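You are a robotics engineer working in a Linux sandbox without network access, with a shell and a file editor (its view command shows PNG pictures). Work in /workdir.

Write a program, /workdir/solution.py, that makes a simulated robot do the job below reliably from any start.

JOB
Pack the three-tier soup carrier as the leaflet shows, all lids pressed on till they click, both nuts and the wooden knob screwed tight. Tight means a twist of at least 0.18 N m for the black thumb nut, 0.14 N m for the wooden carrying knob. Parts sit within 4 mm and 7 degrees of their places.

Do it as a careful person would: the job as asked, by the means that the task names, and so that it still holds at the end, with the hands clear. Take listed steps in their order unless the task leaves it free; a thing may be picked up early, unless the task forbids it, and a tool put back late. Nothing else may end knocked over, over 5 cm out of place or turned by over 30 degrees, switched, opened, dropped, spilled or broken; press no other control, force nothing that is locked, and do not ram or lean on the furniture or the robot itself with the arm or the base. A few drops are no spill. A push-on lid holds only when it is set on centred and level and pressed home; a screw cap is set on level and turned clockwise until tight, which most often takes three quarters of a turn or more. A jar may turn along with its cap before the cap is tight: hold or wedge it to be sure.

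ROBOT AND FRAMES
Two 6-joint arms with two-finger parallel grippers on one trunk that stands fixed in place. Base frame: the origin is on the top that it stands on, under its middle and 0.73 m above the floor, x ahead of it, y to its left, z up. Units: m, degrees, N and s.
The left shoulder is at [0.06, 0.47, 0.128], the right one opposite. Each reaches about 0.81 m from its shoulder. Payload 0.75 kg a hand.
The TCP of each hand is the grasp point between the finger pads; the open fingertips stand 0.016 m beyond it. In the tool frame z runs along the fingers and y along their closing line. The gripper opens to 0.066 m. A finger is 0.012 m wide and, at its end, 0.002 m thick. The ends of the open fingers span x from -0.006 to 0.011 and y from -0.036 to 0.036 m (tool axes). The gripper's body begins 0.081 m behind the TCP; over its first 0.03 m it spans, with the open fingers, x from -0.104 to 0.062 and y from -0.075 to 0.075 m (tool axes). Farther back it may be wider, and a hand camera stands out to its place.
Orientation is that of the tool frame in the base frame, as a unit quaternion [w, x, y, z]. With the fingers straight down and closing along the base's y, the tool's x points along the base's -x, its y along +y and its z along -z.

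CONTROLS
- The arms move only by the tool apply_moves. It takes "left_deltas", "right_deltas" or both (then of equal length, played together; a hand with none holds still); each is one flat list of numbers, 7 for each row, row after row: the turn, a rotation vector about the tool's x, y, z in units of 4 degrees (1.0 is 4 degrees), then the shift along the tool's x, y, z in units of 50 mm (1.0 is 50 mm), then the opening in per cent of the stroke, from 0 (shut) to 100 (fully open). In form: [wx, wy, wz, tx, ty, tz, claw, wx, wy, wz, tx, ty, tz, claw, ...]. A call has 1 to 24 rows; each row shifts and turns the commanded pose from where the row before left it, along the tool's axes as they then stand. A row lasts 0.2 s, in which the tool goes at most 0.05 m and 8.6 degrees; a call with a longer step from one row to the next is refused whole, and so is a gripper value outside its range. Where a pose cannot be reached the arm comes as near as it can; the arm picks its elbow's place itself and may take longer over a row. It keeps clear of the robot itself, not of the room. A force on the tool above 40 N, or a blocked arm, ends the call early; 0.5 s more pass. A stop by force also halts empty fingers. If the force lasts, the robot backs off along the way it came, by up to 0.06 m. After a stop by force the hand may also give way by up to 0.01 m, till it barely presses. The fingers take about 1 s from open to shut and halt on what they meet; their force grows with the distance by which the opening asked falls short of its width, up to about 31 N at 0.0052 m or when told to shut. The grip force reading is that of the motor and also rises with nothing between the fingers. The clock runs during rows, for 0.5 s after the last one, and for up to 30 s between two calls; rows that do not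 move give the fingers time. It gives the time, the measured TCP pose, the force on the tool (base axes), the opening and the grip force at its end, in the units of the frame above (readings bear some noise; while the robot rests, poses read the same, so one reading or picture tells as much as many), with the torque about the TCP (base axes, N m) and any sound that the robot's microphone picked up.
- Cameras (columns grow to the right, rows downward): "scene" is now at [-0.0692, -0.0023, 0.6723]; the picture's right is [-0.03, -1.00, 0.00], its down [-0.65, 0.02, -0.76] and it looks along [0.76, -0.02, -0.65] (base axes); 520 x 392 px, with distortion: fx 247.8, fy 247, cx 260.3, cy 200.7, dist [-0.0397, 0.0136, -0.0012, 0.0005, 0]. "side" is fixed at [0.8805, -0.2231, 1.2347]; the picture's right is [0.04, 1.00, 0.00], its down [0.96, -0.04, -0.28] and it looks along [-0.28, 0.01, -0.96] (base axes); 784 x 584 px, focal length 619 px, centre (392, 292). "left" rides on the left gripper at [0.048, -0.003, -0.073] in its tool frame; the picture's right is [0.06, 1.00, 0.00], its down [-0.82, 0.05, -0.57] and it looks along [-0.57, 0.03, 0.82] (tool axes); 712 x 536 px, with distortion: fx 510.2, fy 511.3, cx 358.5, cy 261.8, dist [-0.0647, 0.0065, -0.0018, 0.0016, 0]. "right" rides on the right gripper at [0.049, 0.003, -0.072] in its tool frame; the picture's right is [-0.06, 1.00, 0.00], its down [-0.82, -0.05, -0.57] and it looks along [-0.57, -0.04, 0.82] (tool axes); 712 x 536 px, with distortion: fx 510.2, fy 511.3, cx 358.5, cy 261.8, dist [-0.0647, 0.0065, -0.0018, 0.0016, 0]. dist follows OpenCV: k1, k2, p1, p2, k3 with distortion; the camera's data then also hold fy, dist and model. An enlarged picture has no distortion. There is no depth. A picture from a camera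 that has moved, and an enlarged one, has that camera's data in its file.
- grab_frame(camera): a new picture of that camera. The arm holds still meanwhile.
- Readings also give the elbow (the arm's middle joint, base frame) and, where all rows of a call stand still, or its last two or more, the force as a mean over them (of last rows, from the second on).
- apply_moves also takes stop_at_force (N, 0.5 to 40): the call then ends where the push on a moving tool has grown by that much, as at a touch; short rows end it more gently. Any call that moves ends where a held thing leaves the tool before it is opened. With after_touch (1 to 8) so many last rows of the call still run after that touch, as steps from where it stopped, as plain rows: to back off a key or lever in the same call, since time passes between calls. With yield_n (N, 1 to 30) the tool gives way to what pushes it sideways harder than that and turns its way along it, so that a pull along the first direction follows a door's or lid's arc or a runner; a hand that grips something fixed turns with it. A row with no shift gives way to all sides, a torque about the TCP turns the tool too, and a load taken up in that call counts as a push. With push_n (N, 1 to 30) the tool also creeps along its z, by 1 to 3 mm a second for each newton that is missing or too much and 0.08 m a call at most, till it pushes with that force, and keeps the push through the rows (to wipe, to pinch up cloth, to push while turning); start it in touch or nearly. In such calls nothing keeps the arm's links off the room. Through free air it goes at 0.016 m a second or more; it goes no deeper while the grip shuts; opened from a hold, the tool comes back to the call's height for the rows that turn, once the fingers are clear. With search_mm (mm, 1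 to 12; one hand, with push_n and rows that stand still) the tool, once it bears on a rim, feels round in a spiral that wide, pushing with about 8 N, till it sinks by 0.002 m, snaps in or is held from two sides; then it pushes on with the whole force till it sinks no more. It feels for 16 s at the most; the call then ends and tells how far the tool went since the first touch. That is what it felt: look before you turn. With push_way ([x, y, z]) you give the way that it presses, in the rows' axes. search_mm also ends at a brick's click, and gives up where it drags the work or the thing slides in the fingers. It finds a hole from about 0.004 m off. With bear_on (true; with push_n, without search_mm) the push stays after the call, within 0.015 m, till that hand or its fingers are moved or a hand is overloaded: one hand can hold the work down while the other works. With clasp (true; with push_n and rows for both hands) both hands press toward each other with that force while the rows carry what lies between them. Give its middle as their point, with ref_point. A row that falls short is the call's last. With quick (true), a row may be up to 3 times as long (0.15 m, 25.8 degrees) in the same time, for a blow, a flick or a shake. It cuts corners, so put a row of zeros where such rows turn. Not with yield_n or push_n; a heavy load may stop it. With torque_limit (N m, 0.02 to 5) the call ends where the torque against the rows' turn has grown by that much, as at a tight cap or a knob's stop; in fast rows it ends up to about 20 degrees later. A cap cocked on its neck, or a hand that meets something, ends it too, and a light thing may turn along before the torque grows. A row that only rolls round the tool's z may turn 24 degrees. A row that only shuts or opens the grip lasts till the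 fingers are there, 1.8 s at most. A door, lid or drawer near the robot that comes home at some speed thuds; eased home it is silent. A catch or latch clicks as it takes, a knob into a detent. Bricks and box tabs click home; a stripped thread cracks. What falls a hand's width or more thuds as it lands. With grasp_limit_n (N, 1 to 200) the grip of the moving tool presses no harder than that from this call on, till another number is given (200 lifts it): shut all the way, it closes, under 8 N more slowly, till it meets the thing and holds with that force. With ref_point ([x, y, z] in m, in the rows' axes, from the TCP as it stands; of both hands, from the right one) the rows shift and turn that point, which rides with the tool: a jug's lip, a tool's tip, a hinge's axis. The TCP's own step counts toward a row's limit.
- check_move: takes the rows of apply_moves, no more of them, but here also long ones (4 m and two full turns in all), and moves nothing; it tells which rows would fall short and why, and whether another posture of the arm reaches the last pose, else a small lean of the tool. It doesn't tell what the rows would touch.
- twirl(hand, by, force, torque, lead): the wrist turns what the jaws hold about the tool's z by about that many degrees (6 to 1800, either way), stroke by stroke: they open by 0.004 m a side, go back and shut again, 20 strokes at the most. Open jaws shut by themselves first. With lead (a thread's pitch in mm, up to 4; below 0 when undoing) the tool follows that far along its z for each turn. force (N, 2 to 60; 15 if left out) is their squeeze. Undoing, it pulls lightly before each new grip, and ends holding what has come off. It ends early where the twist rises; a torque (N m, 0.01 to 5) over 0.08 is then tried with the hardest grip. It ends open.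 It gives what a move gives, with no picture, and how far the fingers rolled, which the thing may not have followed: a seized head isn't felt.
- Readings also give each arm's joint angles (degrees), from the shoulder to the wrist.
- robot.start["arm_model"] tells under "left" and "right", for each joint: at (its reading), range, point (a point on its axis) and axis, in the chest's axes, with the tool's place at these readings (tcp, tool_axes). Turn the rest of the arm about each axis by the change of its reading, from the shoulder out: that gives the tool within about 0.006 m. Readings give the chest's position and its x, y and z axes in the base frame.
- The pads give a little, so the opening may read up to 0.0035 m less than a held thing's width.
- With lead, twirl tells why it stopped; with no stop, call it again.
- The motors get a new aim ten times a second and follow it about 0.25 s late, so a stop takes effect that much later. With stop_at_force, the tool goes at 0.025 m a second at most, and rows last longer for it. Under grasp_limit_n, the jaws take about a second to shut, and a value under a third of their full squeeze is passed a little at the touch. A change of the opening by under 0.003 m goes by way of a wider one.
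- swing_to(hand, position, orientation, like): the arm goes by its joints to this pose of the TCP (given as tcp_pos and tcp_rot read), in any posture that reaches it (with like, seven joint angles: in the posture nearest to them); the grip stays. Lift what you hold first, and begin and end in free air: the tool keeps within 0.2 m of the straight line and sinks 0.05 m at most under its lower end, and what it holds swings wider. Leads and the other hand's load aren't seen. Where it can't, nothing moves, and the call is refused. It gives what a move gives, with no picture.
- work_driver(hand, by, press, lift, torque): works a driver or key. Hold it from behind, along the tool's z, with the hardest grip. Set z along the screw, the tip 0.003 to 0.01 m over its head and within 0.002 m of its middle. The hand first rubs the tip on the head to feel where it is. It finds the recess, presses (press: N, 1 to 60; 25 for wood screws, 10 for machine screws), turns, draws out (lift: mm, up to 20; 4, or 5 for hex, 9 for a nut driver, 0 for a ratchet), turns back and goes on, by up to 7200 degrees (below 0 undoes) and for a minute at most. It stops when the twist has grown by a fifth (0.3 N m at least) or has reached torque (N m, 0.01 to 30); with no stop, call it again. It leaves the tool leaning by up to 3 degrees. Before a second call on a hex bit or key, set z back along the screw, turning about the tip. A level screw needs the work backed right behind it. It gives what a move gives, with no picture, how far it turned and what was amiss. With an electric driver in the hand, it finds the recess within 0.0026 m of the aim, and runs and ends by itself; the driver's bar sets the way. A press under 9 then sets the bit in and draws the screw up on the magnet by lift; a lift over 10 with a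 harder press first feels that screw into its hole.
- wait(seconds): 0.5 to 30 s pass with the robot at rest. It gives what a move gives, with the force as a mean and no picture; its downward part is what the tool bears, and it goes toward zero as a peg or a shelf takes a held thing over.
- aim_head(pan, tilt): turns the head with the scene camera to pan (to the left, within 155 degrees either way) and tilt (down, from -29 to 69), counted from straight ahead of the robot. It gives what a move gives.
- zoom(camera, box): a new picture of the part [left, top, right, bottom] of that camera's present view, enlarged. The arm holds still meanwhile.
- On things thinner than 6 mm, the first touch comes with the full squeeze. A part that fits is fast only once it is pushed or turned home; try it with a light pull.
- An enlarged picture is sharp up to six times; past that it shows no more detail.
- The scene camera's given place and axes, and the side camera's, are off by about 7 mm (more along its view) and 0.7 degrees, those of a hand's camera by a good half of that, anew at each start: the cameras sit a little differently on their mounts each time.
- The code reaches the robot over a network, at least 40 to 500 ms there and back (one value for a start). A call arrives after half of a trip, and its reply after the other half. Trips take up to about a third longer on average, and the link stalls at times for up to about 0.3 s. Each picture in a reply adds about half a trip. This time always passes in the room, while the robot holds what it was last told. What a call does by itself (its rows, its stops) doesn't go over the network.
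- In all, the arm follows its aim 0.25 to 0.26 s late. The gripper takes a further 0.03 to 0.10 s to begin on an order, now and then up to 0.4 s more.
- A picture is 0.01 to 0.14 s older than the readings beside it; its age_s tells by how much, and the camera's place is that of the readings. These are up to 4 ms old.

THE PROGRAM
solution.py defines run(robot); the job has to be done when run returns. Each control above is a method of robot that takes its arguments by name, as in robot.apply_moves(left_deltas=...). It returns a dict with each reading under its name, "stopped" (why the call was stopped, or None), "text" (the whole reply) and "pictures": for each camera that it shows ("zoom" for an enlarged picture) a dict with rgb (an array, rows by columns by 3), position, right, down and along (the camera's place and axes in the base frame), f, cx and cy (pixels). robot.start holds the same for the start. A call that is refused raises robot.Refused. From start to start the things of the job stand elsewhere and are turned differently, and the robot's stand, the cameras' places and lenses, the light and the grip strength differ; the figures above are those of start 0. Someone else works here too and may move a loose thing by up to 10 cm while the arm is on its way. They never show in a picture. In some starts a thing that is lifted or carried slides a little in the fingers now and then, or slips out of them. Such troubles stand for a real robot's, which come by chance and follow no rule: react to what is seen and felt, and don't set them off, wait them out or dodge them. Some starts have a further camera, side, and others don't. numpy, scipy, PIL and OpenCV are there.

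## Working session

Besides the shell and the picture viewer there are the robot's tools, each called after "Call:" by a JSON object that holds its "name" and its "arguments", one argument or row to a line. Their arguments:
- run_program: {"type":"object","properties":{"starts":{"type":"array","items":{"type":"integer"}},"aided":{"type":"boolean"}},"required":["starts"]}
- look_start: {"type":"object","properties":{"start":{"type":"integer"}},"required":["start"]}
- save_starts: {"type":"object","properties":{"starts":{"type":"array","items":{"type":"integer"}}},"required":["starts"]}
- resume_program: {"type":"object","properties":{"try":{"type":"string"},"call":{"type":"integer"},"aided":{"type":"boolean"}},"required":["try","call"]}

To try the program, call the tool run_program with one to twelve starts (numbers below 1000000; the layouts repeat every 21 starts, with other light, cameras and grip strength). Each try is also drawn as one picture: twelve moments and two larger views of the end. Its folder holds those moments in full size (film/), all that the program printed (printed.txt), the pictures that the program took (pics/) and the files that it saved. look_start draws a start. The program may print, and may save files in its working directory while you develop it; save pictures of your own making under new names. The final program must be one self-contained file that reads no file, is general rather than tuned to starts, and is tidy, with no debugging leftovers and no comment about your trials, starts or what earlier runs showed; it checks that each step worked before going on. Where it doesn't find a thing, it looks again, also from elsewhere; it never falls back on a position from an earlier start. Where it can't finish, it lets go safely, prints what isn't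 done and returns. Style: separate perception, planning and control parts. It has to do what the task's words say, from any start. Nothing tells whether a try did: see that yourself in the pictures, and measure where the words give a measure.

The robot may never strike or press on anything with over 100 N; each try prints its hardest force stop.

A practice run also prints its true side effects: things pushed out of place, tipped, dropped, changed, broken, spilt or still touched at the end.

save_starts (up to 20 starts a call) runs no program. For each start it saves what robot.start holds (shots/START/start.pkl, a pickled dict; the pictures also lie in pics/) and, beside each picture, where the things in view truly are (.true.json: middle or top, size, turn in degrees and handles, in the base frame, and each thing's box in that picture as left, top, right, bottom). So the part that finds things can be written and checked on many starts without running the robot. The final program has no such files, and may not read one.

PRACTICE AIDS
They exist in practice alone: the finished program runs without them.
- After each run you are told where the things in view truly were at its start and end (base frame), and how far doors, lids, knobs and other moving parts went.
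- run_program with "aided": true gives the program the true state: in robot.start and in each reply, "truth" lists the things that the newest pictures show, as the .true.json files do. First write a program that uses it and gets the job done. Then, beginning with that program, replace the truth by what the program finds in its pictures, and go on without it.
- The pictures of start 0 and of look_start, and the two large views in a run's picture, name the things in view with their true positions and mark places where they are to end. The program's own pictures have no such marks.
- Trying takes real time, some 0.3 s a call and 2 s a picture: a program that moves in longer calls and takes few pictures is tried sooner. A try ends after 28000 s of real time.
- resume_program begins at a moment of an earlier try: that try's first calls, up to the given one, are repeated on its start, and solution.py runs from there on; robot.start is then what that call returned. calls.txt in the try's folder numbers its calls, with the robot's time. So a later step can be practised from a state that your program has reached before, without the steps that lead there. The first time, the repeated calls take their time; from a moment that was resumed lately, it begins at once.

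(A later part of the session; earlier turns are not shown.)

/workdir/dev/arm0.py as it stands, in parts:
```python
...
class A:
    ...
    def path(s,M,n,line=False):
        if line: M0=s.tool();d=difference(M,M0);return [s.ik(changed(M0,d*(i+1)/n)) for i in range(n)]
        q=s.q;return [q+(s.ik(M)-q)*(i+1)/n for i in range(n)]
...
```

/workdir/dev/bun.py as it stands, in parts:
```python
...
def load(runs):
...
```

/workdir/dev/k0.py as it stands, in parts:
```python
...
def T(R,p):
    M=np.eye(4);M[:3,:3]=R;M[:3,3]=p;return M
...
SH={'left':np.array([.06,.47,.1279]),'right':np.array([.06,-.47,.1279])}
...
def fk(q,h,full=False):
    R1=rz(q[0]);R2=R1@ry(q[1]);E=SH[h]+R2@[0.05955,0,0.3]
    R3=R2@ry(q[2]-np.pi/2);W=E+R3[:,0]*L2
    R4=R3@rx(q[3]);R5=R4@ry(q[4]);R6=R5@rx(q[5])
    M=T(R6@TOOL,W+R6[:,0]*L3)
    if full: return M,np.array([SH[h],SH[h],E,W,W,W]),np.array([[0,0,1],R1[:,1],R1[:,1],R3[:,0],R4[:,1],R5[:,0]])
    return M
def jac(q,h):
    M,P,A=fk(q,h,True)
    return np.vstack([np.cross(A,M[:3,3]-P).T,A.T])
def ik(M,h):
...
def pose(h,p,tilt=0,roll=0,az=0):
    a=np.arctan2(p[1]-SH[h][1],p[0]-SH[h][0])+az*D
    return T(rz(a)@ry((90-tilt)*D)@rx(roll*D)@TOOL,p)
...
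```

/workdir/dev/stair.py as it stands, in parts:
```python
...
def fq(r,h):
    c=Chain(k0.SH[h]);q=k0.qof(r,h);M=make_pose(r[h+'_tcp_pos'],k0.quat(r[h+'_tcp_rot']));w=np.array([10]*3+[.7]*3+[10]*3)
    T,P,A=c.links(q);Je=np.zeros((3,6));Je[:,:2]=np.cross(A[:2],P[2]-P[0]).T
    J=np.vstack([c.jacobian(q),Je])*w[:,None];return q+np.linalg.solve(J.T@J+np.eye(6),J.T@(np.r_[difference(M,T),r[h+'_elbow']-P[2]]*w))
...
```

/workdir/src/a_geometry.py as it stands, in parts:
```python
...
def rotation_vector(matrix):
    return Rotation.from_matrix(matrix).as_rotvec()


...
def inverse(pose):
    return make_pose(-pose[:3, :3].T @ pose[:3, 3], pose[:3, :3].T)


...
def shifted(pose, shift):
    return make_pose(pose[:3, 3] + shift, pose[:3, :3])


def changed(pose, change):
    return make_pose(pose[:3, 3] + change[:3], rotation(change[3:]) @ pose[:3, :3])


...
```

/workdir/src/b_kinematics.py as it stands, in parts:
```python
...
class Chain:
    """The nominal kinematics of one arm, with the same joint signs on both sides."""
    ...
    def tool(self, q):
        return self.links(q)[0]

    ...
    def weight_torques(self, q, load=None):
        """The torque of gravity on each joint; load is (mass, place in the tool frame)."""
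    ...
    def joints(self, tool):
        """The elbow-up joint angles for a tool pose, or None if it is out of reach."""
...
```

View /workdir/v/a.png

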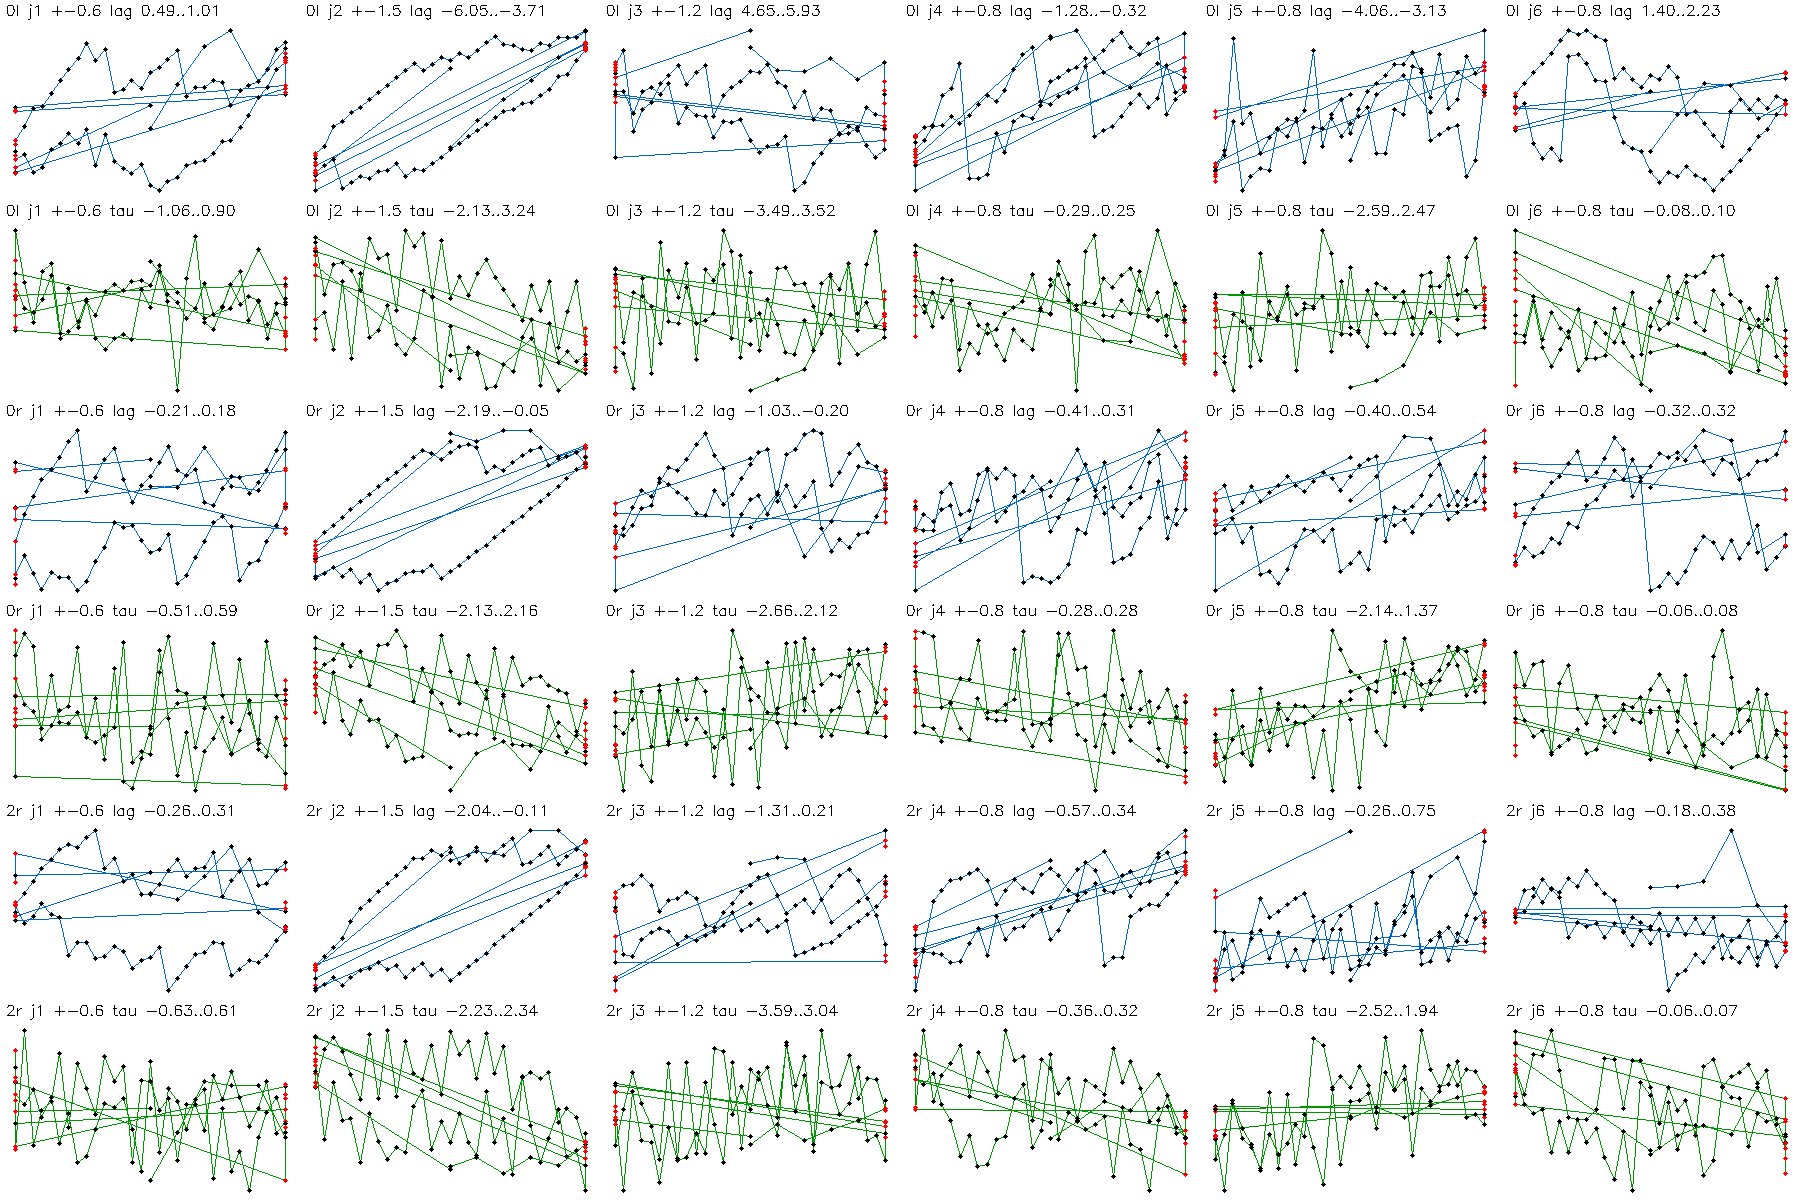

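```bash
cd /workdir; cat > /tmp/a.py <<'E'
import sys;sys.path.insert(0,'dev')
from stair import *
st,log=pickle.load(open(f'/workdir/runs/009_start2/log.pkl','rb'));h='right'
L=[l for l in log if l['tag'] in('stair','rest')]
q=np.array([fq(l['r'],h) for l in L]);qc=np.array([k0.ik(l['cmd'][h],h) for l in L])
np.set_printoptions(formatter={'float':'{:6.2f}'.format})
for i in list(range(0,36))+list(range(76,len(L))):
    r=L[i]['r'];print(L[i]['tag'][0],(qc[i]-qc[0])[[0,1,2,3]]/DEG,(q[i]-qc[0])/DEG,(np.array(r[h+'_tcp_pos'])-L[0]['cmd'][h][:3,3])*1e3)
E
python3 /tmp/a.py
```

```text
s [  0.00   0.00   0.00   0.00] [ -0.08   0.47   0.11   0.10   0.20  -0.18] [ -1.10  -0.70  -4.80]
s [  0.12   0.30   0.24   0.16] [  0.06   0.66   0.29   0.04   0.10  -0.02] [ -1.80   0.10  -7.40]
s [  0.24   0.60   0.48   0.32] [  0.09   1.01   0.55   0.10   0.24   0.12] [ -3.50   0.30 -11.90]
s [  0.36   0.90   0.72   0.48] [  0.11   1.01   1.39   0.51   0.03   0.10] [ -6.70   1.10 -16.20]
s [  0.48   1.20   0.96   0.64] [  0.46   1.31   1.42   0.43   0.07   0.53] [ -7.90   3.60 -19.00]
s [  0.60   1.50   1.20   0.80] [  0.65   1.90   1.43   0.46   0.62   0.83] [-10.60   4.80 -24.10]
r [  0.60   1.50   1.20   0.80] [  0.65   1.91   1.50   0.50   0.61   0.82] [-10.90   4.80 -24.60]
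r [  0.60   1.50   1.20   0.80] [  0.64   2.00   1.48   0.71   0.66   0.85] [-11.20   5.40 -25.10]
s [  0.60   1.50   1.20   0.80] [  0.64   2.01   1.50   0.71   0.64   0.85] [-11.20   5.40 -25.30]
r [  0.60   1.50   1.20   0.80] [  0.64   2.03   1.58   0.71   0.57   0.85] [-11.30   5.40 -26.00]
r [  0.60   1.50   1.20   0.80] [  0.64   2.05   1.62   0.70   0.57   0.85] [-11.50   5.40 -26.40]
s [  0.56   1.40   1.12   0.75] [  0.64   2.05   1.63   0.70   0.56   0.85] [-11.50   5.40 -26.50]
s [  0.52   1.30   1.04   0.69] [  0.66   2.05   1.63   0.72   0.64   0.71] [-11.80   5.50 -26.50]
s [  0.48   1.20   0.96   0.64] [  0.64   2.06   1.62   0.73   0.54   0.74] [-11.40   5.50 -26.50]
s [  0.44   1.10   0.88   0.59] [  0.60   2.06   1.59   0.66   0.66   0.62] [-11.50   4.80 -26.30]
s [  0.40   1.00   0.80   0.53] [  0.59   2.03   1.60   0.64   0.43   0.62] [-10.80   4.80 -26.10]
s [  0.36   0.90   0.72   0.48] [  0.57   2.03   1.57   0.63   0.43   0.55] [-10.60   4.60 -25.90]
s [  0.32   0.80   0.64   0.43] [  0.41   2.01   1.52   0.81   0.45   0.42] [-10.20   4.20 -25.60]
s [  0.28   0.70   0.56   0.37] [  0.37   2.01   1.47   0.76   0.04   0.41] [ -8.50   4.00 -25.30]
s [  0.24   0.60   0.48   0.32] [  0.37   1.99   1.43   0.75   0.09   0.41] [ -8.50   3.90 -24.90]
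s [  0.20   0.50   0.40   0.27] [  0.33   1.99   1.39   0.23   0.12   0.32] [ -7.90   1.90 -24.70]
s [  0.16   0.40   0.32   0.21] [  0.34   2.00   0.97   0.22   0.25   0.33] [ -6.50   2.30 -22.60]
s [  0.12   0.30   0.24   0.16] [  0.34   1.98   0.94   0.22   0.15   0.29] [ -6.10   2.40 -22.30]
s [  0.08   0.20   0.16   0.11] [  0.34   1.96   0.92   0.22   0.20   0.29] [ -6.20   2.40 -21.90]
s [  0.04   0.10   0.08   0.05] [  0.15   1.94   0.72   0.28   0.16   0.02] [ -4.70   1.30 -20.80]
s [  0.00   0.00   0.00   0.00] [  0.15   1.92   0.70   0.28   0.13   0.02] [ -4.50   1.30 -20.50]
s [ -0.04  -0.10  -0.08  -0.05] [  0.12   1.69   0.67   0.06  -0.18  -0.08] [ -3.00   0.50 -18.30]
s [ -0.08  -0.20  -0.16  -0.11] [  0.11   1.67   0.41   0.04   0.04  -0.08] [ -2.60   0.40 -16.80]
s [ -0.12  -0.30  -0.24  -0.16] [  0.00   1.42   0.46   0.05  -0.33  -0.18] [ -1.20   0.00 -14.90]
s [ -0.16  -0.40  -0.32  -0.21] [ -0.05   1.40   0.43   0.01  -0.26  -0.27] [ -1.20  -0.70 -14.50]
s [ -0.20  -0.50  -0.40  -0.27] [ -0.06   1.39   0.40   0.01  -0.13  -0.27] [ -1.50  -0.80 -14.20]
s [ -0.24  -0.60  -0.48  -0.32] [ -0.09   1.14   0.36  -0.17  -0.32  -0.37] [ -0.30  -1.60 -11.90]
s [ -0.28  -0.70  -0.56  -0.37] [ -0.19   1.09   0.24  -0.00  -0.26  -0.41] [  0.00  -1.60 -10.80]
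s [ -0.32  -0.80  -0.64  -0.43] [ -0.23   0.90   0.24  -0.21  -0.53  -0.48] [  1.30  -2.50  -9.20]
s [ -0.36  -0.90  -0.72  -0.48] [ -0.22   0.88   0.04  -0.17  -0.42  -0.48] [  1.70  -2.20  -7.90]
s [ -0.40  -1.00  -0.80  -0.53] [ -0.40   0.80  -0.08  -0.13  -0.65  -0.68] [  3.20  -3.20  -6.50]
r [  0.60   1.50   1.20   0.80] [  0.43   1.74   2.18   0.67   0.07   0.82] [-11.60   3.30 -26.60]
r [  0.60   1.50   1.20   0.80] [  0.43   1.76   2.24   0.69   0.05   0.82] [-11.80   3.30 -27.10]
s [ -0.60  -1.50  -1.20  -0.80] [ -0.75   0.40  -0.15  -0.46  -0.62  -0.87] [  4.60  -7.40  -2.60]
r [ -0.60  -1.50  -1.20  -0.80] [ -0.73   0.29  -0.25  -0.58  -0.73  -0.86] [  5.50  -7.40  -1.10]
r [ -0.60  -1.50  -1.20  -0.80] [ -0.83   0.23  -0.40  -0.44  -0.68  -0.90] [  5.90  -7.60   0.20]
s [  0.60   1.50   1.20   0.80] [  0.58   2.02   0.99   0.59   0.77   0.69] [ -9.20   5.00 -22.80]
r [  0.60   1.50   1.20   0.80] [  0.55   2.06   1.15   0.63   0.74   0.72] [ -9.70   4.70 -24.10]
r [  0.60   1.50   1.20   0.80] [  0.57   2.16   1.09   0.66   0.82   0.72] [ -9.90   5.00 -24.50]
s [ -0.60  -1.50  -1.20  -0.80] [ -0.59   0.51   0.02  -0.54  -0.91  -0.89] [  4.40  -6.10  -4.40]
r [ -0.60  -1.50  -1.20  -0.80] [ -0.61   0.31   0.11  -0.59  -1.17  -0.89] [  5.20  -6.30  -3.20]
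r [ -0.60  -1.50  -1.20  -0.80] [ -0.60   0.27  -0.01  -0.60  -1.12  -0.89] [  5.50  -6.20  -2.10]
s [  0.00   0.00   0.00   0.00] [ -0.16   0.37   0.48  -0.17  -0.74  -0.04] [  1.00  -1.90  -5.80]
```

```bash
cd /workdir; cp solution.py dev/exp_survey.py
cat > solution.py <<'E'
import sys,time; sys.path.insert(0,'/workdir/dev');sys.path.insert(0,'/workdir/src')
from stair import *
from k0 import pose
def run(robot):
    r=robot.start;C={h:Chain(k0.SH[h]) for h in SIDES};qc={h:fq(r,h) for h in SIDES};log=[];rng=np.random.default_rng(int(r['left_tcp_pos'][1]*1e4))
    def lag(h,q,way):
        t=C[h].weight_torques(q)
        return (way*(np.array([.1,.15,.1,.22,.2,.2])+np.array([0,.085,.085,0,0,0])*abs(t))-np.array([0,.125,.12,.7,.9,0])*t)*DEG
    def send(tag,P,**k):
        nonlocal r
        A={};q0={h:fq(r,h) for h in SIDES}
        for h in P:
            A[h+'_deltas']=R=[]
            for c in P[h]:
                X=inverse(C[h].tool(qc[h]))@C[h].tool(c);qc[h]=c;R+=[*map(float,rotation_vector(X[:3,:3])/4/DEG),*map(float,X[:3,3]/.05),100]
        r=robot.apply_moves(**A) if P else robot.wait(seconds=.5)
        if r['stopped']: print(tag,r['stopped'])
        log.append(dict(tag=tag,P=P,q0=q0,q={h:fq(r,h) for h in SIDES},r=r,**k))
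    Q={'left':C['left'].joints(pose('left',[.66,.40,.22],35,0)),'right':C['right'].joints(pose('right',[.55,-.35,.12],3,30))}
    s=np.linspace(0,1,21)[1:];s=s*s*(3-2*s)
    for U in({h:C[h].joints(pose(h,[.45,y,.27],10)) for h,y in(('left',.38),('right',-.38))},Q):
        send('go',{h:[qc[h]+(U[h]+lag(h,U[h],0)-qc[h])*x for x in s] for h in Q})
    for i in range(25): send('wait',{})
    for i in range(25): send('zero',{h:[qc[h]] for h in Q})
    for i in range(150):
        n=rng.integers(1,4);k=rng.choice([.6,1,1.4]);P={};T={}
        for h in Q:
            q=fq(r,h);t=np.where(rng.random(6)<.3,q,Q[h]+rng.normal(0,.2,6)*DEG);T[h]=t
            P[h]=[t+lag(h,t,k*np.sign(t-q))]*n+[t+lag(h,t,0)]
        send('kick',P,T=T,n=n,k=k)
    pickle.dump(log,open('log.pkl','wb'))
E
```

```text
(no output)
```

Call:
{"name": "run_program", "arguments": {
  "starts": [0,3,8]
}}

```text
start 0: the program ran to its end; ended at 285 s after 202 calls; force stops 0; side effects: none; picture: runs/010_start0/film.png
truly, at the start (base frame, m): carrier frame middle [0.51, -0.05, 0.093], turned 90.0 degrees; blue tin middle [0.445, -0.41, 0.034], turned 90.0 degrees; green tin middle [0.63, -0.45, 0.034], turned -112.0 degrees; red soup tin middle [0.372, 0.348, 0.034], turned -65.0 degrees; mini roll middle [0.371, -0.11, 0.015], turned -133.0 degrees; mini roll middle [0.441, -0.202, 0.024], turned 17.0 degrees; mini roll middle [0.715, -0.258, 0.015], turned 21.0 degrees; mini roll middle [0.326, -0.276, 0.015], turned 127.0 degrees; chutney pot middle [0.582, -0.276, 0.024], turned -179.0 degrees; oil phial middle [0.667, 0.199, 0.028], turned 148.0 degrees; chutney pot middle [0.555, -0.204, 0.024], turned 90.0 degrees; oil phial middle [0.505, 0.239, 0.028],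 turned 171.0 degrees; carrier yoke middle [0.467, 0.143, 0.026], turned 180.0 degrees; carrier spoon middle [0.544, 0.217, 0.083], turned 90.0 degrees; chutney lid middle [0.664, -0.118, 0.008], turned 25.0 degrees; chutney lid middle [0.64, -0.203, 0.017], turned 90.0 degrees
truly, at the end (base frame, m): carrier frame middle [0.51, -0.05, 0.093], turned 90.0 degrees; blue tin middle [0.445, -0.41, 0.034], turned 90.0 degrees; green tin middle [0.63, -0.45, 0.034], turned -112.0 degrees; red soup tin middle [0.372, 0.348, 0.034], turned -65.0 degrees; mini roll middle [0.371, -0.11, 0.015], turned -133.0 degrees; mini roll middle [0.441, -0.202, 0.024], turned 17.0 degrees; mini roll middle [0.715, -0.258, 0.015], turned 21.0 degrees; mini roll middle [0.326, -0.276, 0.015], turned 127.0 degrees; chutney pot middle [0.582, -0.276, 0.024], turned -179.0 degrees; oil phial middle [0.667, 0.199, 0.028], turned 148.0 degrees; chutney pot middle [0.555, -0.204, 0.024], turned 90.0 degrees; oil phial middle [0.505, 0.239, 0.028], turned 171.0 degrees; carrier yoke middle [0.467, 0.143, 0.026], turned 180.0 degrees; carrier spoon middle [0.544, 0.217, 0.083], turned 90.0 degrees; chutney lid middle [0.664, -0.118, 0.008], turned 25.0 degrees; chutney lid middle [0.64, -0.203, 0.017], turned 90.0 degrees

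start 3: the program ran to its end; ended at 238 s after 202 calls; force stops 0; side effects: none; picture: runs/010_start3/film.png
truly, at the start (base frame, m): carrier frame middle [0.51, -0.05, 0.093], turned 90.0 degrees; blue tin middle [0.385, -0.475, 0.034], turned 102.0 degrees; green tin middle [0.634, -0.449, 0.034], turned -107.0 degrees; red soup tin middle [0.347, 0.279, 0.032], turned 175.0 degrees; mini roll middle [0.34, -0.316, 0.015], turned 170.0 degrees; mini roll middle [0.381, -0.181, 0.024], turned 131.0 degrees; mini roll middle [0.431, -0.33, 0.024], turned -81.0 degrees; mini roll middle [0.474, -0.205, 0.024], turned 90.0 degrees; chutney pot middle [0.54, -0.18, 0.024], turned 34.0 degrees; oil phial middle [0.387, -0.118, 0.019], turned -29.0 degrees; chutney pot middle [0.674, -0.018, 0.015], turned -67.0 degrees; oil phial middle [0.509, 0.281, 0.028], turned 9.0 degrees; carrier yoke middle [0.466, 0.113, 0.026], turned -179.0 degrees; carrier spoon middle [0.541, 0.19, 0.083], turned 91.0 degrees; chutney lid middle [0.64, -0.273, 0.017], turned 90.0 degrees; chutney lid middle [0.633, -0.192, 0.017], turned 78.0 degrees
truly, at the end (base frame, m): carrier frame middle [0.51, -0.05, 0.093], turned 90.0 degrees; blue tin middle [0.385, -0.475, 0.034], turned 102.0 degrees; green tin middle [0.634, -0.449, 0.034], turned -107.0 degrees; red soup tin middle [0.347, 0.279, 0.032], turned 175.0 degrees; mini roll middle [0.34, -0.316, 0.015], turned 170.0 degrees; mini roll middle [0.381, -0.181, 0.024], turned 131.0 degrees; mini roll middle [0.431, -0.33, 0.024], turned -81.0 degrees; mini roll middle [0.474, -0.205, 0.024], turned 90.0 degrees; chutney pot middle [0.54, -0.18, 0.024], turned 34.0 degrees; oil phial middle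 [0.387, -0.118, 0.019], turned -29.0 degrees; chutney pot middle [0.674, -0.018, 0.015], turned -67.0 degrees; oil phial middle [0.509, 0.281, 0.028], turned 9.0 degrees; carrier yoke middle [0.466, 0.113, 0.026], turned -179.0 degrees; carrier spoon middle [0.541, 0.19, 0.083], turned 91.0 degrees; chutney lid middle [0.64, -0.273, 0.017], turned 90.0 degrees; chutney lid middle [0.633, -0.192, 0.017], turned 78.0 degrees

start 8: the program ran to its end; ended at 236 s after 202 calls; force stops 0; side effects: none; picture: runs/010_start8/film.png
truly, at the start (base frame, m): carrier frame middle [0.51, -0.05, 0.093], turned 90.0 degrees; blue tin middle [0.405, -0.498, 0.034], turned 87.0 degrees; green tin middle [0.63, -0.427, 0.034], turned 17.0 degrees; red soup tin middle [0.394, 0.317, 0.034], turned 75.0 degrees; mini roll middle [0.452, -0.366, 0.024], turned -123.0 degrees; mini roll middle [0.402, -0.205, 0.024], turned 90.0 degrees; mini roll middle [0.247, -0.339, 0.015], turned -119.0 degrees; mini roll middle [0.66, -0.081, 0.015], turned -49.0 degrees; chutney pot middle [0.379, -0.127, 0.015], turned 41.0 degrees; oil phial middle [0.693, 0.211, 0.028], turned 171.0 degrees; chutney pot middle [0.594, -0.24, 0.024], turned -128.0 degrees; oil phial middle [0.719, 0.25, 0.01], turned -95.0 degrees; carrier yoke middle [0.475, 0.105, 0.026], turned 157.0 degrees; carrier spoon middle [0.541, 0.18, 0.083], turned 90.0 degrees; chutney lid middle [0.491, -0.21, 0.017], turned -2.0 degrees; chutney lid middle [0.655, -0.157, 0.013], turned -177.0 degrees
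truly, at the end (base frame, m): carrier frame middle [0.51, -0.05, 0.093], turned 90.0 degrees; blue tin middle [0.405, -0.498, 0.034], turned 87.0 degrees; green tin middle [0.63, -0.427, 0.034], turned 17.0 degrees; red soup tin middle [0.394, 0.317, 0.034], turned 75.0 degrees; mini roll middle [0.452, -0.366, 0.024], turned -123.0 degrees; mini roll middle [0.402, -0.205, 0.024], turned 90.0 degrees; mini roll middle [0.247, -0.339, 0.015], turned -119.0 degrees; mini roll middle [0.66, -0.081, 0.015], turned -49.0 degrees; chutney pot middle [0.379, -0.127, 0.015], turned 41.0 degrees; oil phial middle [0.693, 0.211, 0.028], turned 171.0 degrees; chutney pot middle [0.594, -0.24, 0.024], turned -128.0 degrees; oil phial middle [0.719, 0.25, 0.01], turned -95.0 degrees; carrier yoke middle [0.475, 0.105, 0.026], turned 157.0 degrees; carrier spoon middle [0.541, 0.18, 0.083], turned 90.0 degrees; chutney lid middle [0.491, -0.21, 0.017], turned -2.0 degrees; chutney lid middle [0.655, -0.157, 0.013], turned -177.0 degrees
```

```bash
cd /workdir; cat > dev/kick.py <<'E'
from stair import *
import glob
np.set_printoptions(formatter={'float':'{:5.2f}'.format})
D=[]
for f in sorted(glob.glob('/workdir/runs/010*/log.pkl')):
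    log=pickle.load(open(f,'rb'))
    for h in SIDES:
        for tag in('wait','zero'):
            L=[l for l in log if l['tag']==tag][3:];p=np.array([l['r'][h+'_tcp_pos'] for l in L])*1e3;q=np.array([l['q'][h] for l in L])/DEG
            print(f[-14:-8],h[0],tag,'pos sd',p.std(0),'step',np.diff(p,axis=0).std(0),'q step',np.diff(q,axis=0).std(0),'F',np.std([l['r'][h+'_ft_force'] for l in L],0),np.std([l['r'][h+'_ft_torque'] for l in L],0))
        L=[l for l in log if l['tag']=='kick']
        want=np.array([l['T'][h]-l['q0'][h] for l in L])/DEG;e=np.array([l['q'][h]-l['T'][h] for l in L])/DEG
        print('   bias',np.array([e[want[:,j]!=0,j].mean() for j in range(6)]),'cart sd',np.std([np.array(l['r'][h+'_tcp_pos'])-k0.fk(l['T'][h],h)[:3,3] for l in L],0)*1e3)
        D+=[(w,x,l['n'],l['k']) for w,x,l in zip(want,e,L)]
w,e,n,k=[np.array(c) for c in zip(*D)]
print('unkicked sd',np.array([e[w[:,j]==0,j].std() for j in range(6)]))
for nn in(1,2,3):
    for kk in(.6,1,1.4):
        m=[(n==nn)&(k==kk)&(w[:,j]!=0) for j in range(6)]
        print(nn,kk,'over',np.array([(e*np.sign(w))[m[j],j].mean() for j in range(6)]),'rms',np.array([np.sqrt((e[m[j],j]**2).mean()) for j in range(6)]))
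E
cd dev; python3 kick.py
```

```text
start0 l wait pos sd [ 0.49  0.21  0.24] step [ 0.08  0.05  0.09] q step [ 0.01  0.02  0.04  0.02  0.04  0.01] F [ 2.55  0.58  1.11] [ 0.05  0.06  0.02]
start0 l zero pos sd [ 0.15  0.15  0.16] step [ 0.05  0.05  0.09] q step [ 0.00  0.00  0.01  0.00  0.01  0.01] F [ 0.54  0.41  0.48] [ 0.02  0.04  0.02]
   bias [ 0.32 -0.28 -0.12 -1.01 -0.40  0.27] cart sd [ 0.57  1.25  2.78]
start0 r wait pos sd [ 0.23  0.18  0.36] step [ 0.07  0.11  0.06] q step [ 0.03  0.02  0.03  0.05  0.03  0.01] F [ 1.96  0.67  0.82] [ 0.02  0.05  0.02]
start0 r zero pos sd [ 0.12  0.19  0.56] step [ 0.11  0.07  0.13] q step [ 0.01  0.04  0.06  0.02  0.09  0.00] F [ 3.08  1.04  0.82] [ 0.07  0.11  0.02]
   bias [ 0.13 -0.16 -0.20 -0.89 -0.20  0.21] cart sd [ 0.72  0.66  2.17]
start3 l wait pos sd [ 0.51  0.22  0.16] step [ 0.06  0.08  0.08] q step [ 0.01  0.02  0.03  0.02  0.03  0.02] F [ 2.21  0.66  0.88] [ 0.02  0.03  0.01]
start3 l zero pos sd [ 0.06  0.12  0.18] step [ 0.06  0.03  0.05] q step [ 0.00  0.00  0.01  0.01  0.02  0.00] F [ 0.67  0.40  0.38] [ 0.02  0.02  0.02]
   bias [ 0.41 -0.28 -0.17 -1.12 -0.31  0.30] cart sd [ 0.82  1.39  2.78]
start3 r wait pos sd [ 0.28  0.08  0.17] step [ 0.05  0.06  0.04] q step [ 0.01  0.01  0.01  0.01  0.02  0.00] F [ 1.80  0.60  0.54] [ 0.02  0.02  0.02]
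start3 r zero pos sd [ 0.05  0.06  0.21] step [ 0.04  0.04  0.06] q step [ 0.00  0.00  0.01  0.00  0.01  0.00] F [ 0.55  0.66  0.48] [ 0.02  0.02  0.02]
   bias [-0.15 -0.30 -0.52  0.72  0.07 -0.20] cart sd [ 0.95  0.96  2.47]
start8 l wait pos sd [ 0.41  0.21  0.14] step [ 0.05  0.07  0.06] q step [ 0.01  0.02  0.03  0.01  0.03  0.00] F [ 2.07  0.60  0.64] [ 0.02  0.04  0.02]
start8 l zero pos sd [ 0.09  0.07  0.16] step [ 0.03  0.03  0.05] q step [ 0.00  0.02  0.03  0.01  0.02  0.00] F [ 0.53  0.68  0.48] [ 0.03  0.03  0.02]
   bias [ 0.29 -0.32 -0.12 -0.97 -0.25  0.24] cart sd [ 0.76  0.91  3.07]
start8 r wait pos sd [ 0.24  0.19  0.29] step [ 0.06  0.08  0.06] q step [ 0.01  0.02  0.03  0.02  0.03  0.00] F [ 1.45  0.69  0.47] [ 0.02  0.04  0.02]
start8 r zero pos sd [ 0.05  0.17  0.22] step [ 0.03  0.05  0.05] q step [ 0.01  0.03  0.04  0.01  0.03  0.01] F [ 0.56  0.32  0.54] [ 0.02  0.02  0.02]
   bias [-0.15 -0.25 -0.74  0.68  0.36 -0.21] cart sd [ 0.99  0.89  2.61]
unkicked sd [ 0.17  0.04  0.30  0.78  0.32  0.24]
1 0.6 over [-0.24 -0.33 -0.36 -0.94 -0.24 -0.19] rms [ 0.30  0.44  0.57  0.98  0.37  0.31]
1 1 over [-0.22 -0.27 -0.32 -0.90 -0.20 -0.12] rms [ 0.29  0.38  0.53  0.92  0.37  0.26]
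1 1.4 over [-0.19 -0.10 -0.26 -0.89 -0.19 -0.14] rms [ 0.28  0.35  0.47  0.91  0.36  0.30]
2 0.6 over [-0.22 -0.27 -0.33 -0.96 -0.21 -0.12] rms [ 0.31  0.37  0.56  0.99  0.37  0.29]
2 1 over [-0.12 -0.25 -0.23 -0.90 -0.16 -0.16] rms [ 0.27  0.34  0.45  0.92  0.38  0.27]
2 1.4 over [-0.11  0.08 -0.03 -0.88 -0.12 -0.08] rms [ 0.27  0.40  0.40  0.90  0.35  0.29]
3 0.6 over [-0.19 -0.28 -0.37 -0.91 -0.18 -0.16] rms [ 0.30  0.40  0.55  0.94  0.35  0.32]
3 1 over [-0.20 -0.13 -0.15 -0.89 -0.18 -0.16] rms [ 0.29  0.34  0.49  0.92  0.36  0.28]
3 1.4 over [-0.16  0.08 -0.12 -0.86 -0.09 -0.04] rms [ 0.25  0.32  0.44  0.89  0.36  0.28]
```

```bash
cd /workdir; python3 - <<'E'
s=open('solution.py').read()
s=s.replace("    for i in range(25): send('wait',{})\n    for i in range(25): send('zero',{h:[qc[h]] for h in Q})\n","""    for h in Q:
        M=C[h].tool(qc[h]);x=Rotation.from_matrix(M[:3,:3]).as_quat();t=r['clock'];q0=fq(r,h)
        r=robot.swing_to(hand=h,position=M[:3,3].tolist(),orientation=x[[3,0,1,2]].tolist());print(r['clock']-t,(fq(r,h)-q0)/DEG,r['stopped'])
    for i in range(8): send('wait',{})
    for i in range(8): send('zero',{h:[qc[h]+(i%2-.5)*np.array([0,.3,0,0,0,0])*DEG] for h in Q})
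""").replace("range(150)","range(130)").replace("[.6,1,1.4]","[1,1.4,1.8]")
open('solution.py','w').write(s)
E
sed -i 's/010\*/011*/; s/(.6,1,1.4)/(1,1.4,1.8)/' dev/kick.py
```

```text
(no output)
```

Call:
{"name": "run_program", "arguments": {
  "starts": [3,8]
}}

```text
start 3: the program ran to its end; ended at 183 s after 150 calls; force stops 0; side effects: none; picture: runs/011_start3/film.png
truly, at the start (base frame, m): carrier frame middle [0.51, -0.05, 0.093], turned 90.0 degrees; blue tin middle [0.385, -0.475, 0.034], turned 102.0 degrees; green tin middle [0.634, -0.449, 0.034], turned -107.0 degrees; red soup tin middle [0.347, 0.279, 0.032], turned 175.0 degrees; mini roll middle [0.34, -0.316, 0.015], turned 170.0 degrees; mini roll middle [0.381, -0.181, 0.024], turned 131.0 degrees; mini roll middle [0.431, -0.33, 0.024], turned -81.0 degrees; mini roll middle [0.474, -0.205, 0.024], turned 90.0 degrees; chutney pot middle [0.54, -0.18, 0.024], turned 34.0 degrees; oil phial middle [0.387, -0.118, 0.019], turned -29.0 degrees; chutney pot middle [0.674, -0.018, 0.015], turned -67.0 degrees; oil phial middle [0.509, 0.281, 0.028], turned 9.0 degrees; carrier yoke middle [0.466, 0.113, 0.026], turned -179.0 degrees; carrier spoon middle [0.541, 0.19, 0.083], turned 91.0 degrees; chutney lid middle [0.64, -0.273, 0.017], turned 90.0 degrees; chutney lid middle [0.633, -0.192, 0.017], turned 78.0 degrees
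truly, at the end (base frame, m): carrier frame middle [0.51, -0.05, 0.093], turned 90.0 degrees; blue tin middle [0.385, -0.475, 0.034], turned 102.0 degrees; green tin middle [0.634, -0.449, 0.034], turned -107.0 degrees; red soup tin middle [0.347, 0.279, 0.032], turned 175.0 degrees; mini roll middle [0.34, -0.316, 0.015], turned 170.0 degrees; mini roll middle [0.381, -0.181, 0.024], turned 131.0 degrees; mini roll middle [0.431, -0.33, 0.024], turned -81.0 degrees; mini roll middle [0.474, -0.205, 0.024], turned 90.0 degrees; chutney pot middle [0.54, -0.18, 0.024], turned 34.0 degrees; oil phial middle [0.387, -0.118, 0.019], turned -29.0 degrees; chutney pot middle [0.674, -0.018, 0.015], turned -67.0 degrees; oil phial middle [0.509, 0.281, 0.028], turned 9.0 degrees; carrier yoke middle [0.466, 0.113, 0.026], turned -179.0 degrees; carrier spoon middle [0.541, 0.19, 0.083], turned 91.0 degrees; chutney lid middle [0.64, -0.273, 0.017], turned 90.0 degrees; chutney lid middle [0.633, -0.192, 0.017], turned 78.0 degrees
0.8000000000000007 [ 0.01  0.69 -0.16  0.83 -0.28 -0.02] None
0.8000000000000007 [ 0.06  0.36  0.08 -0.42 -0.19  0.17] None

start 8: the program ran to its end; ended at 181 s after 150 calls; force stops 0; side effects: none; picture: runs/011_start8/film.png
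truly, at the start (base frame, m): carrier frame middle [0.51, -0.05, 0.093], turned 90.0 degrees; blue tin middle [0.405, -0.498, 0.034], turned 87.0 degrees; green tin middle [0.63, -0.427, 0.034], turned 17.0 degrees; red soup tin middle [0.394, 0.317, 0.034], turned 75.0 degrees; mini roll middle [0.452, -0.366, 0.024], turned -123.0 degrees; mini roll middle [0.402, -0.205, 0.024], turned 90.0 degrees; mini roll middle [0.247, -0.339, 0.015], turned -119.0 degrees; mini roll middle [0.66, -0.081, 0.015], turned -49.0 degrees; chutney pot middle [0.379, -0.127, 0.015], turned 41.0 degrees; oil phial middle [0.693, 0.211, 0.028], turned 171.0 degrees; chutney pot middle [0.594, -0.24, 0.024], turned -128.0 degrees; oil phial middle [0.719, 0.25, 0.01], turned -95.0 degrees; carrier yoke middle [0.475, 0.105, 0.026], turned 157.0 degrees; carrier spoon middle [0.541, 0.18, 0.083], turned 90.0 degrees; chutney lid middle [0.491, -0.21, 0.017], turned -2.0 degrees; chutney lid middle [0.655, -0.157, 0.013], turned -177.0 degrees
truly, at the end (base frame, m): carrier frame middle [0.51, -0.05, 0.093], turned 90.0 degrees; blue tin middle [0.405, -0.498, 0.034], turned 87.0 degrees; green tin middle [0.63, -0.427, 0.034], turned 17.0 degrees; red soup tin middle [0.394, 0.317, 0.034], turned 75.0 degrees; mini roll middle [0.452, -0.366, 0.024], turned -123.0 degrees; mini roll middle [0.402, -0.205, 0.024], turned 90.0 degrees; mini roll middle [0.247, -0.339, 0.015], turned -119.0 degrees; mini roll middle [0.66, -0.081, 0.015], turned -49.0 degrees; chutney pot middle [0.379, -0.127, 0.015], turned 41.0 degrees; oil phial middle [0.693, 0.211, 0.028], turned 171.0 degrees; chutney pot middle [0.594, -0.24, 0.024], turned -128.0 degrees; oil phial middle [0.719, 0.25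, 0.01], turned -95.0 degrees; carrier yoke middle [0.475, 0.105, 0.026], turned 157.0 degrees; carrier spoon middle [0.541, 0.18, 0.083], turned 90.0 degrees; chutney lid middle [0.491, -0.21, 0.017], turned -2.0 degrees; chutney lid middle [0.655, -0.157, 0.013], turned -177.0 degrees
0.8000000000000007 [ 0.06  0.76 -0.21  0.41 -0.23  0.06] None
0.8000000000000007 [ 0.07  0.81 -0.18 -0.53  0.24  0.29] None
```

```bash
cd /workdir/dev; python3 kick.py
```

```text
start3 l wait pos sd [ 0.10  0.07  0.05] step [ 0.04  0.05  0.04] q step [ 0.00  0.01  0.01  0.00  0.02  0.00] F [ 0.69  0.69  0.48] [ 0.01  0.03  0.01]
start3 l zero pos sd [ 0.04  0.00  0.08] step [ 0.04  0.00  0.09] q step [ 0.01  0.00  0.01  0.03  0.01  0.01] F [ 5.35  0.58  2.69] [ 0.01  0.19  0.01]
   bias [ 0.04  0.08 -0.09 -0.00 -0.21  0.07] cart sd [ 0.89  0.97  4.26]
start3 r wait pos sd [ 0.10  0.07  0.26] step [ 0.13  0.05  0.04] q step [ 0.01  0.00  0.01  0.01  0.02  0.02] F [ 0.39  0.26  0.43] [ 0.01  0.01  0.03]
start3 r zero pos sd [ 0.12  0.08  0.14] step [ 0.08  0.09  0.07] q step [ 0.01  0.04  0.06  0.02  0.05  0.00] F [ 2.66  1.10  1.31] [ 0.04  0.14  0.03]
   bias [ 0.05  0.04 -0.03  0.01 -0.12  0.05] cart sd [ 0.95  0.93  3.06]
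start8 l wait pos sd [ 0.09  0.15  0.00] step [ 0.05  0.13  0.00] q step [ 0.01  0.00  0.01  0.01  0.02  0.00] F [ 0.92  0.73  0.58] [ 0.03  0.02  0.01]
start8 l zero pos sd [ 0.05  0.04  0.00] step [ 0.04  0.04  0.00] q step [ 0.00  0.00  0.00  0.03  0.01  0.01] F [ 2.01  0.49  1.34] [ 0.02  0.12  0.01]
   bias [-0.04 -0.00 -0.04  0.07 -0.19 -0.01] cart sd [ 0.94  0.79  3.80]
start8 r wait pos sd [ 0.12  0.07  0.12] step [ 0.08  0.05  0.16] q step [ 0.00  0.00  0.03  0.01  0.01  0.00] F [ 2.36  0.44  1.30] [ 0.03  0.10  0.02]
start8 r zero pos sd [ 0.00  0.05  0.10] step [ 0.00  0.04  0.04] q step [ 0.01  0.00  0.01  0.01  0.02  0.00] F [ 1.41  0.50  0.62] [ 0.03  0.09  0.02]
   bias [ 0.00  0.06 -0.12 -0.06 -0.06 -0.01] cart sd [ 0.91  0.74  3.16]
unkicked sd [ 0.05  0.04  0.20  0.12  0.24  0.13]
1 1 over [-0.08 -0.23 -0.02 -0.01 -0.05 -0.03] rms [ 0.12  0.28  0.28  0.15  0.22  0.16]
1 1.4 over [-0.08 -0.03  0.01  0.04 -0.06  0.02] rms [ 0.11  0.17  0.29  0.14  0.27  0.15]
1 1.8 over [-0.03  0.20  0.05  0.04 -0.08  0.06] rms [ 0.10  0.29  0.29  0.14  0.28  0.15]
2 1 over [-0.06  0.06 -0.02  0.05 -0.01  0.02] rms [ 0.12  0.23  0.31  0.18  0.28  0.17]
2 1.4 over [-0.04  0.35  0.11  0.07  0.02  0.07] rms [ 0.09  0.41  0.38  0.19  0.28  0.16]
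2 1.8 over [ 0.01  0.64  0.30  0.12  0.02  0.11] rms [ 0.12  0.69  0.46  0.20  0.27  0.21]
3 1 over [-0.04  0.09  0.04  0.08 -0.07  0.03] rms [ 0.11  0.20  0.27  0.16  0.33  0.19]
3 1.4 over [ 0.01  0.42  0.29  0.12  0.02  0.11] rms [ 0.10  0.48  0.44  0.20  0.27  0.19]
3 1.8 over [ 0.03  0.70  0.20  0.07 -0.03  0.06] rms [ 0.11  0.73  0.33  0.16  0.34  0.18]
```

```bash
cd /workdir/dev; cat > /tmp/a.py <<'E'
import sys;sys.path.insert(0,'/workdir/dev')
from stair import *
import glob
np.set_printoptions(formatter={'float':'{:5.2f}'.format})
for h in SIDES:
    L=[l for f in sorted(glob.glob('/workdir/runs/011*/log.pkl')) for l in pickle.load(open(f,'rb')) if l['tag']=='kick']
    e=np.array([l['q'][h]-l['T'][h] for l in L])/DEG;K=np.array([l['P'][h][0]-l['P'][h][-1] for l in L])/DEG;w=np.array([l['T'][h]-l['q0'][h] for l in L])/DEG
    tau=np.array([k0.jac(l['q'][h],h).T@np.r_[l['r'][h+'_ft_force'],l['r'][h+'_ft_torque']] for l in L])
    A=np.c_[K,w,np.ones(len(L))];y=np.linalg.lstsq(A,e,rcond=None)[0];res=e-A@y
    print(h);print(y.T);print('sd',e.std(0),'res',res.std(0));print(np.corrcoef(res.T));print('auto',np.array([np.corrcoef(res[1:,j],res[:-1,j])[0,1] for j in range(6)]))
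    A=np.c_[e,np.ones(len(L))];y=np.linalg.lstsq(A,tau,rcond=None)[0];print(y.T);print('tau sd',tau.std(0),(tau-A@y).std(0))
    J=k0.jac(L[0]['q'][h],h);print('cart res',((res*DEG)@J.T).std(0)/[MM,MM,MM,DEG,DEG,DEG])
E
python3 /tmp/a.py
```

```text
left
[[-0.22  0.01  0.01  0.04 -0.00  0.04  0.04 -0.03 -0.00 -0.00 -0.01 -0.06 -0.00]
 [ 0.27  0.27 -0.08  0.10  0.05 -0.05 -0.23 -0.13  0.16 -0.07 -0.01 -0.09  0.03]
 [ 0.16  0.02  0.31 -0.14 -0.06  0.11  0.08 -0.06 -0.33  0.08  0.02 -0.11 -0.05]
 [ 0.24  0.00 -0.01  0.21  0.04 -0.14 -0.10  0.01 -0.01 -0.04 -0.04  0.11  0.04]
 [-0.04  0.04  0.01 -0.04  0.30 -0.05 -0.05  0.00  0.15  0.07 -0.05  0.10 -0.24]
 [-0.19 -0.02 -0.00  0.01 -0.09  0.34  0.02  0.02  0.02  0.01  0.08 -0.16  0.00]]
sd [ 0.10  0.38  0.32  0.17  0.25  0.18] res [ 0.09  0.26  0.28  0.16  0.23  0.17]
[[ 1.00  0.11 -0.13 -0.49  0.11  0.57]
 [ 0.11  1.00 -0.37 -0.03  0.26  0.09]
 [-0.13 -0.37  1.00  0.08 -0.71 -0.08]
 [-0.49 -0.03  0.08  1.00  0.01 -0.67]
 [ 0.11  0.26 -0.71  0.01  1.00  0.01]
 [ 0.57  0.09 -0.08 -0.67  0.01  1.00]]
auto [ 0.09  0.05  0.18  0.01  0.22  0.03]
[[ 0.49  0.02  0.08  0.45  0.09 -0.03 -0.01]
 [ 1.64  0.74  2.31  0.21  3.06  0.06  1.24]
 [ 3.76 -1.47  3.13  0.54  6.05  0.15  1.61]
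 [ 0.19  0.00  0.02  0.15  0.04  0.03  0.00]
 [ 2.52 -1.56  1.77  0.32  3.98  0.10  0.90]
 [ 0.03 -0.00  0.01  0.03  0.01  0.02  0.00]]
tau sd [ 0.36  1.09  1.97  0.10  1.30  0.03] [ 0.35  0.78  1.49  0.10  0.92  0.03]
cart res [ 0.75  0.85  2.70  0.12  0.29  0.12]
right
[[-0.01  0.00 -0.02 -0.02  0.04 -0.04 -0.09  0.00  0.01  0.01 -0.01 -0.00  0.01]
 [ 0.05  0.26  0.01  0.34  0.14  0.29  0.02 -0.21 -0.02 -0.21 -0.13 -0.19  0.07]
 [ 0.68  0.02  0.30 -0.12 -0.15 -0.05 -0.25  0.02 -0.19  0.06  0.17  0.11 -0.08]
 [ 0.11 -0.01 -0.00  0.35 -0.00 -0.01  0.02  0.00  0.01 -0.15  0.01 -0.02 -0.03]
 [-0.47  0.02  0.03 -0.02  0.23 -0.05  0.21  0.02  0.01  0.04 -0.15 -0.01 -0.08]
 [-0.15 -0.03 -0.04 -0.00  0.00  0.29 -0.01  0.07  0.04 -0.04  0.01 -0.12  0.02]]
sd [ 0.09  0.35  0.28  0.13  0.20  0.14] res [ 0.09  0.25  0.24  0.11  0.19  0.12]
[[ 1.00 -0.09 -0.03 -0.24 -0.01  0.54]
 [-0.09  1.00 -0.33 -0.05  0.11 -0.06]
 [-0.03 -0.33  1.00  0.13 -0.68  0.01]
 [-0.24 -0.05  0.13  1.00 -0.13 -0.21]
 [-0.01  0.11 -0.68 -0.13  1.00 -0.01]
 [ 0.54 -0.06  0.01 -0.21 -0.01  1.00]]
auto [ 0.19 -0.02  0.15  0.05  0.09  0.08]
[[ 0.29 -0.03  0.08  0.04  0.01 -0.11 -0.00]
 [-0.11  0.70  2.37  0.05  2.73 -0.17  0.80]
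 [-0.54 -1.46  3.75 -0.13  6.11 -0.24  0.98]
 [ 0.03  0.00  0.06  0.11  0.05  0.03  0.02]
 [-0.32 -1.56  1.91 -0.07  3.70 -0.06  0.42]
 [ 0.01  0.01  0.01  0.03  0.01  0.01  0.00]]
tau sd [ 0.26  0.80  1.68  0.12  1.09  0.02] [ 0.26  0.53  1.18  0.11  0.72  0.02]
cart res [ 0.73  0.80  2.13  0.13  0.25  0.11]
```

```bash
cd /workdir; python3 - <<'E'
s=open('solution.py').read()
s=s[:s.index("    for i in range(8): send('wait'")]+"""
    A=dict(qc)
    for i in range(12): send('AB',{h:[A[h]+(i%2-.5)*np.array([1,2.5,2,1,1,1])*DEG]*3 for h in Q})
    for name,d in(('x1',[.0005,0,0,0,0,0]),('z1',[0,0,.0005,0,0,0]),('z4',[0,0,.002,0,0,0]),('z12',[0,0,.006,0,0,0]),('rz',[0,0,0,0,0,.002]),('0',[0]*6)):
        for i in range(10): send(name,{h:[C[h].joints(changed(C[h].tool(A[h]),np.array(d)*(-1)**i))] for h in Q})
    for i in range(10): send('0x4',{h:[A[h]]*4 for h in Q})
    for i in range(10): send('j2',{h:[A[h]+(i%2-.5)*np.array([0,2.5,0,0,0,0])*DEG] for h in Q})
    for i in range(30): send('y',{h:[C[h].joints(shifted(C[h].tool(A[h]),[0,i*.0003,0]))] for h in Q})
    pickle.dump(log,open('log.pkl','wb'))
"""
open('solution.py','w').write(s)
E
```

```text
(no output)
```

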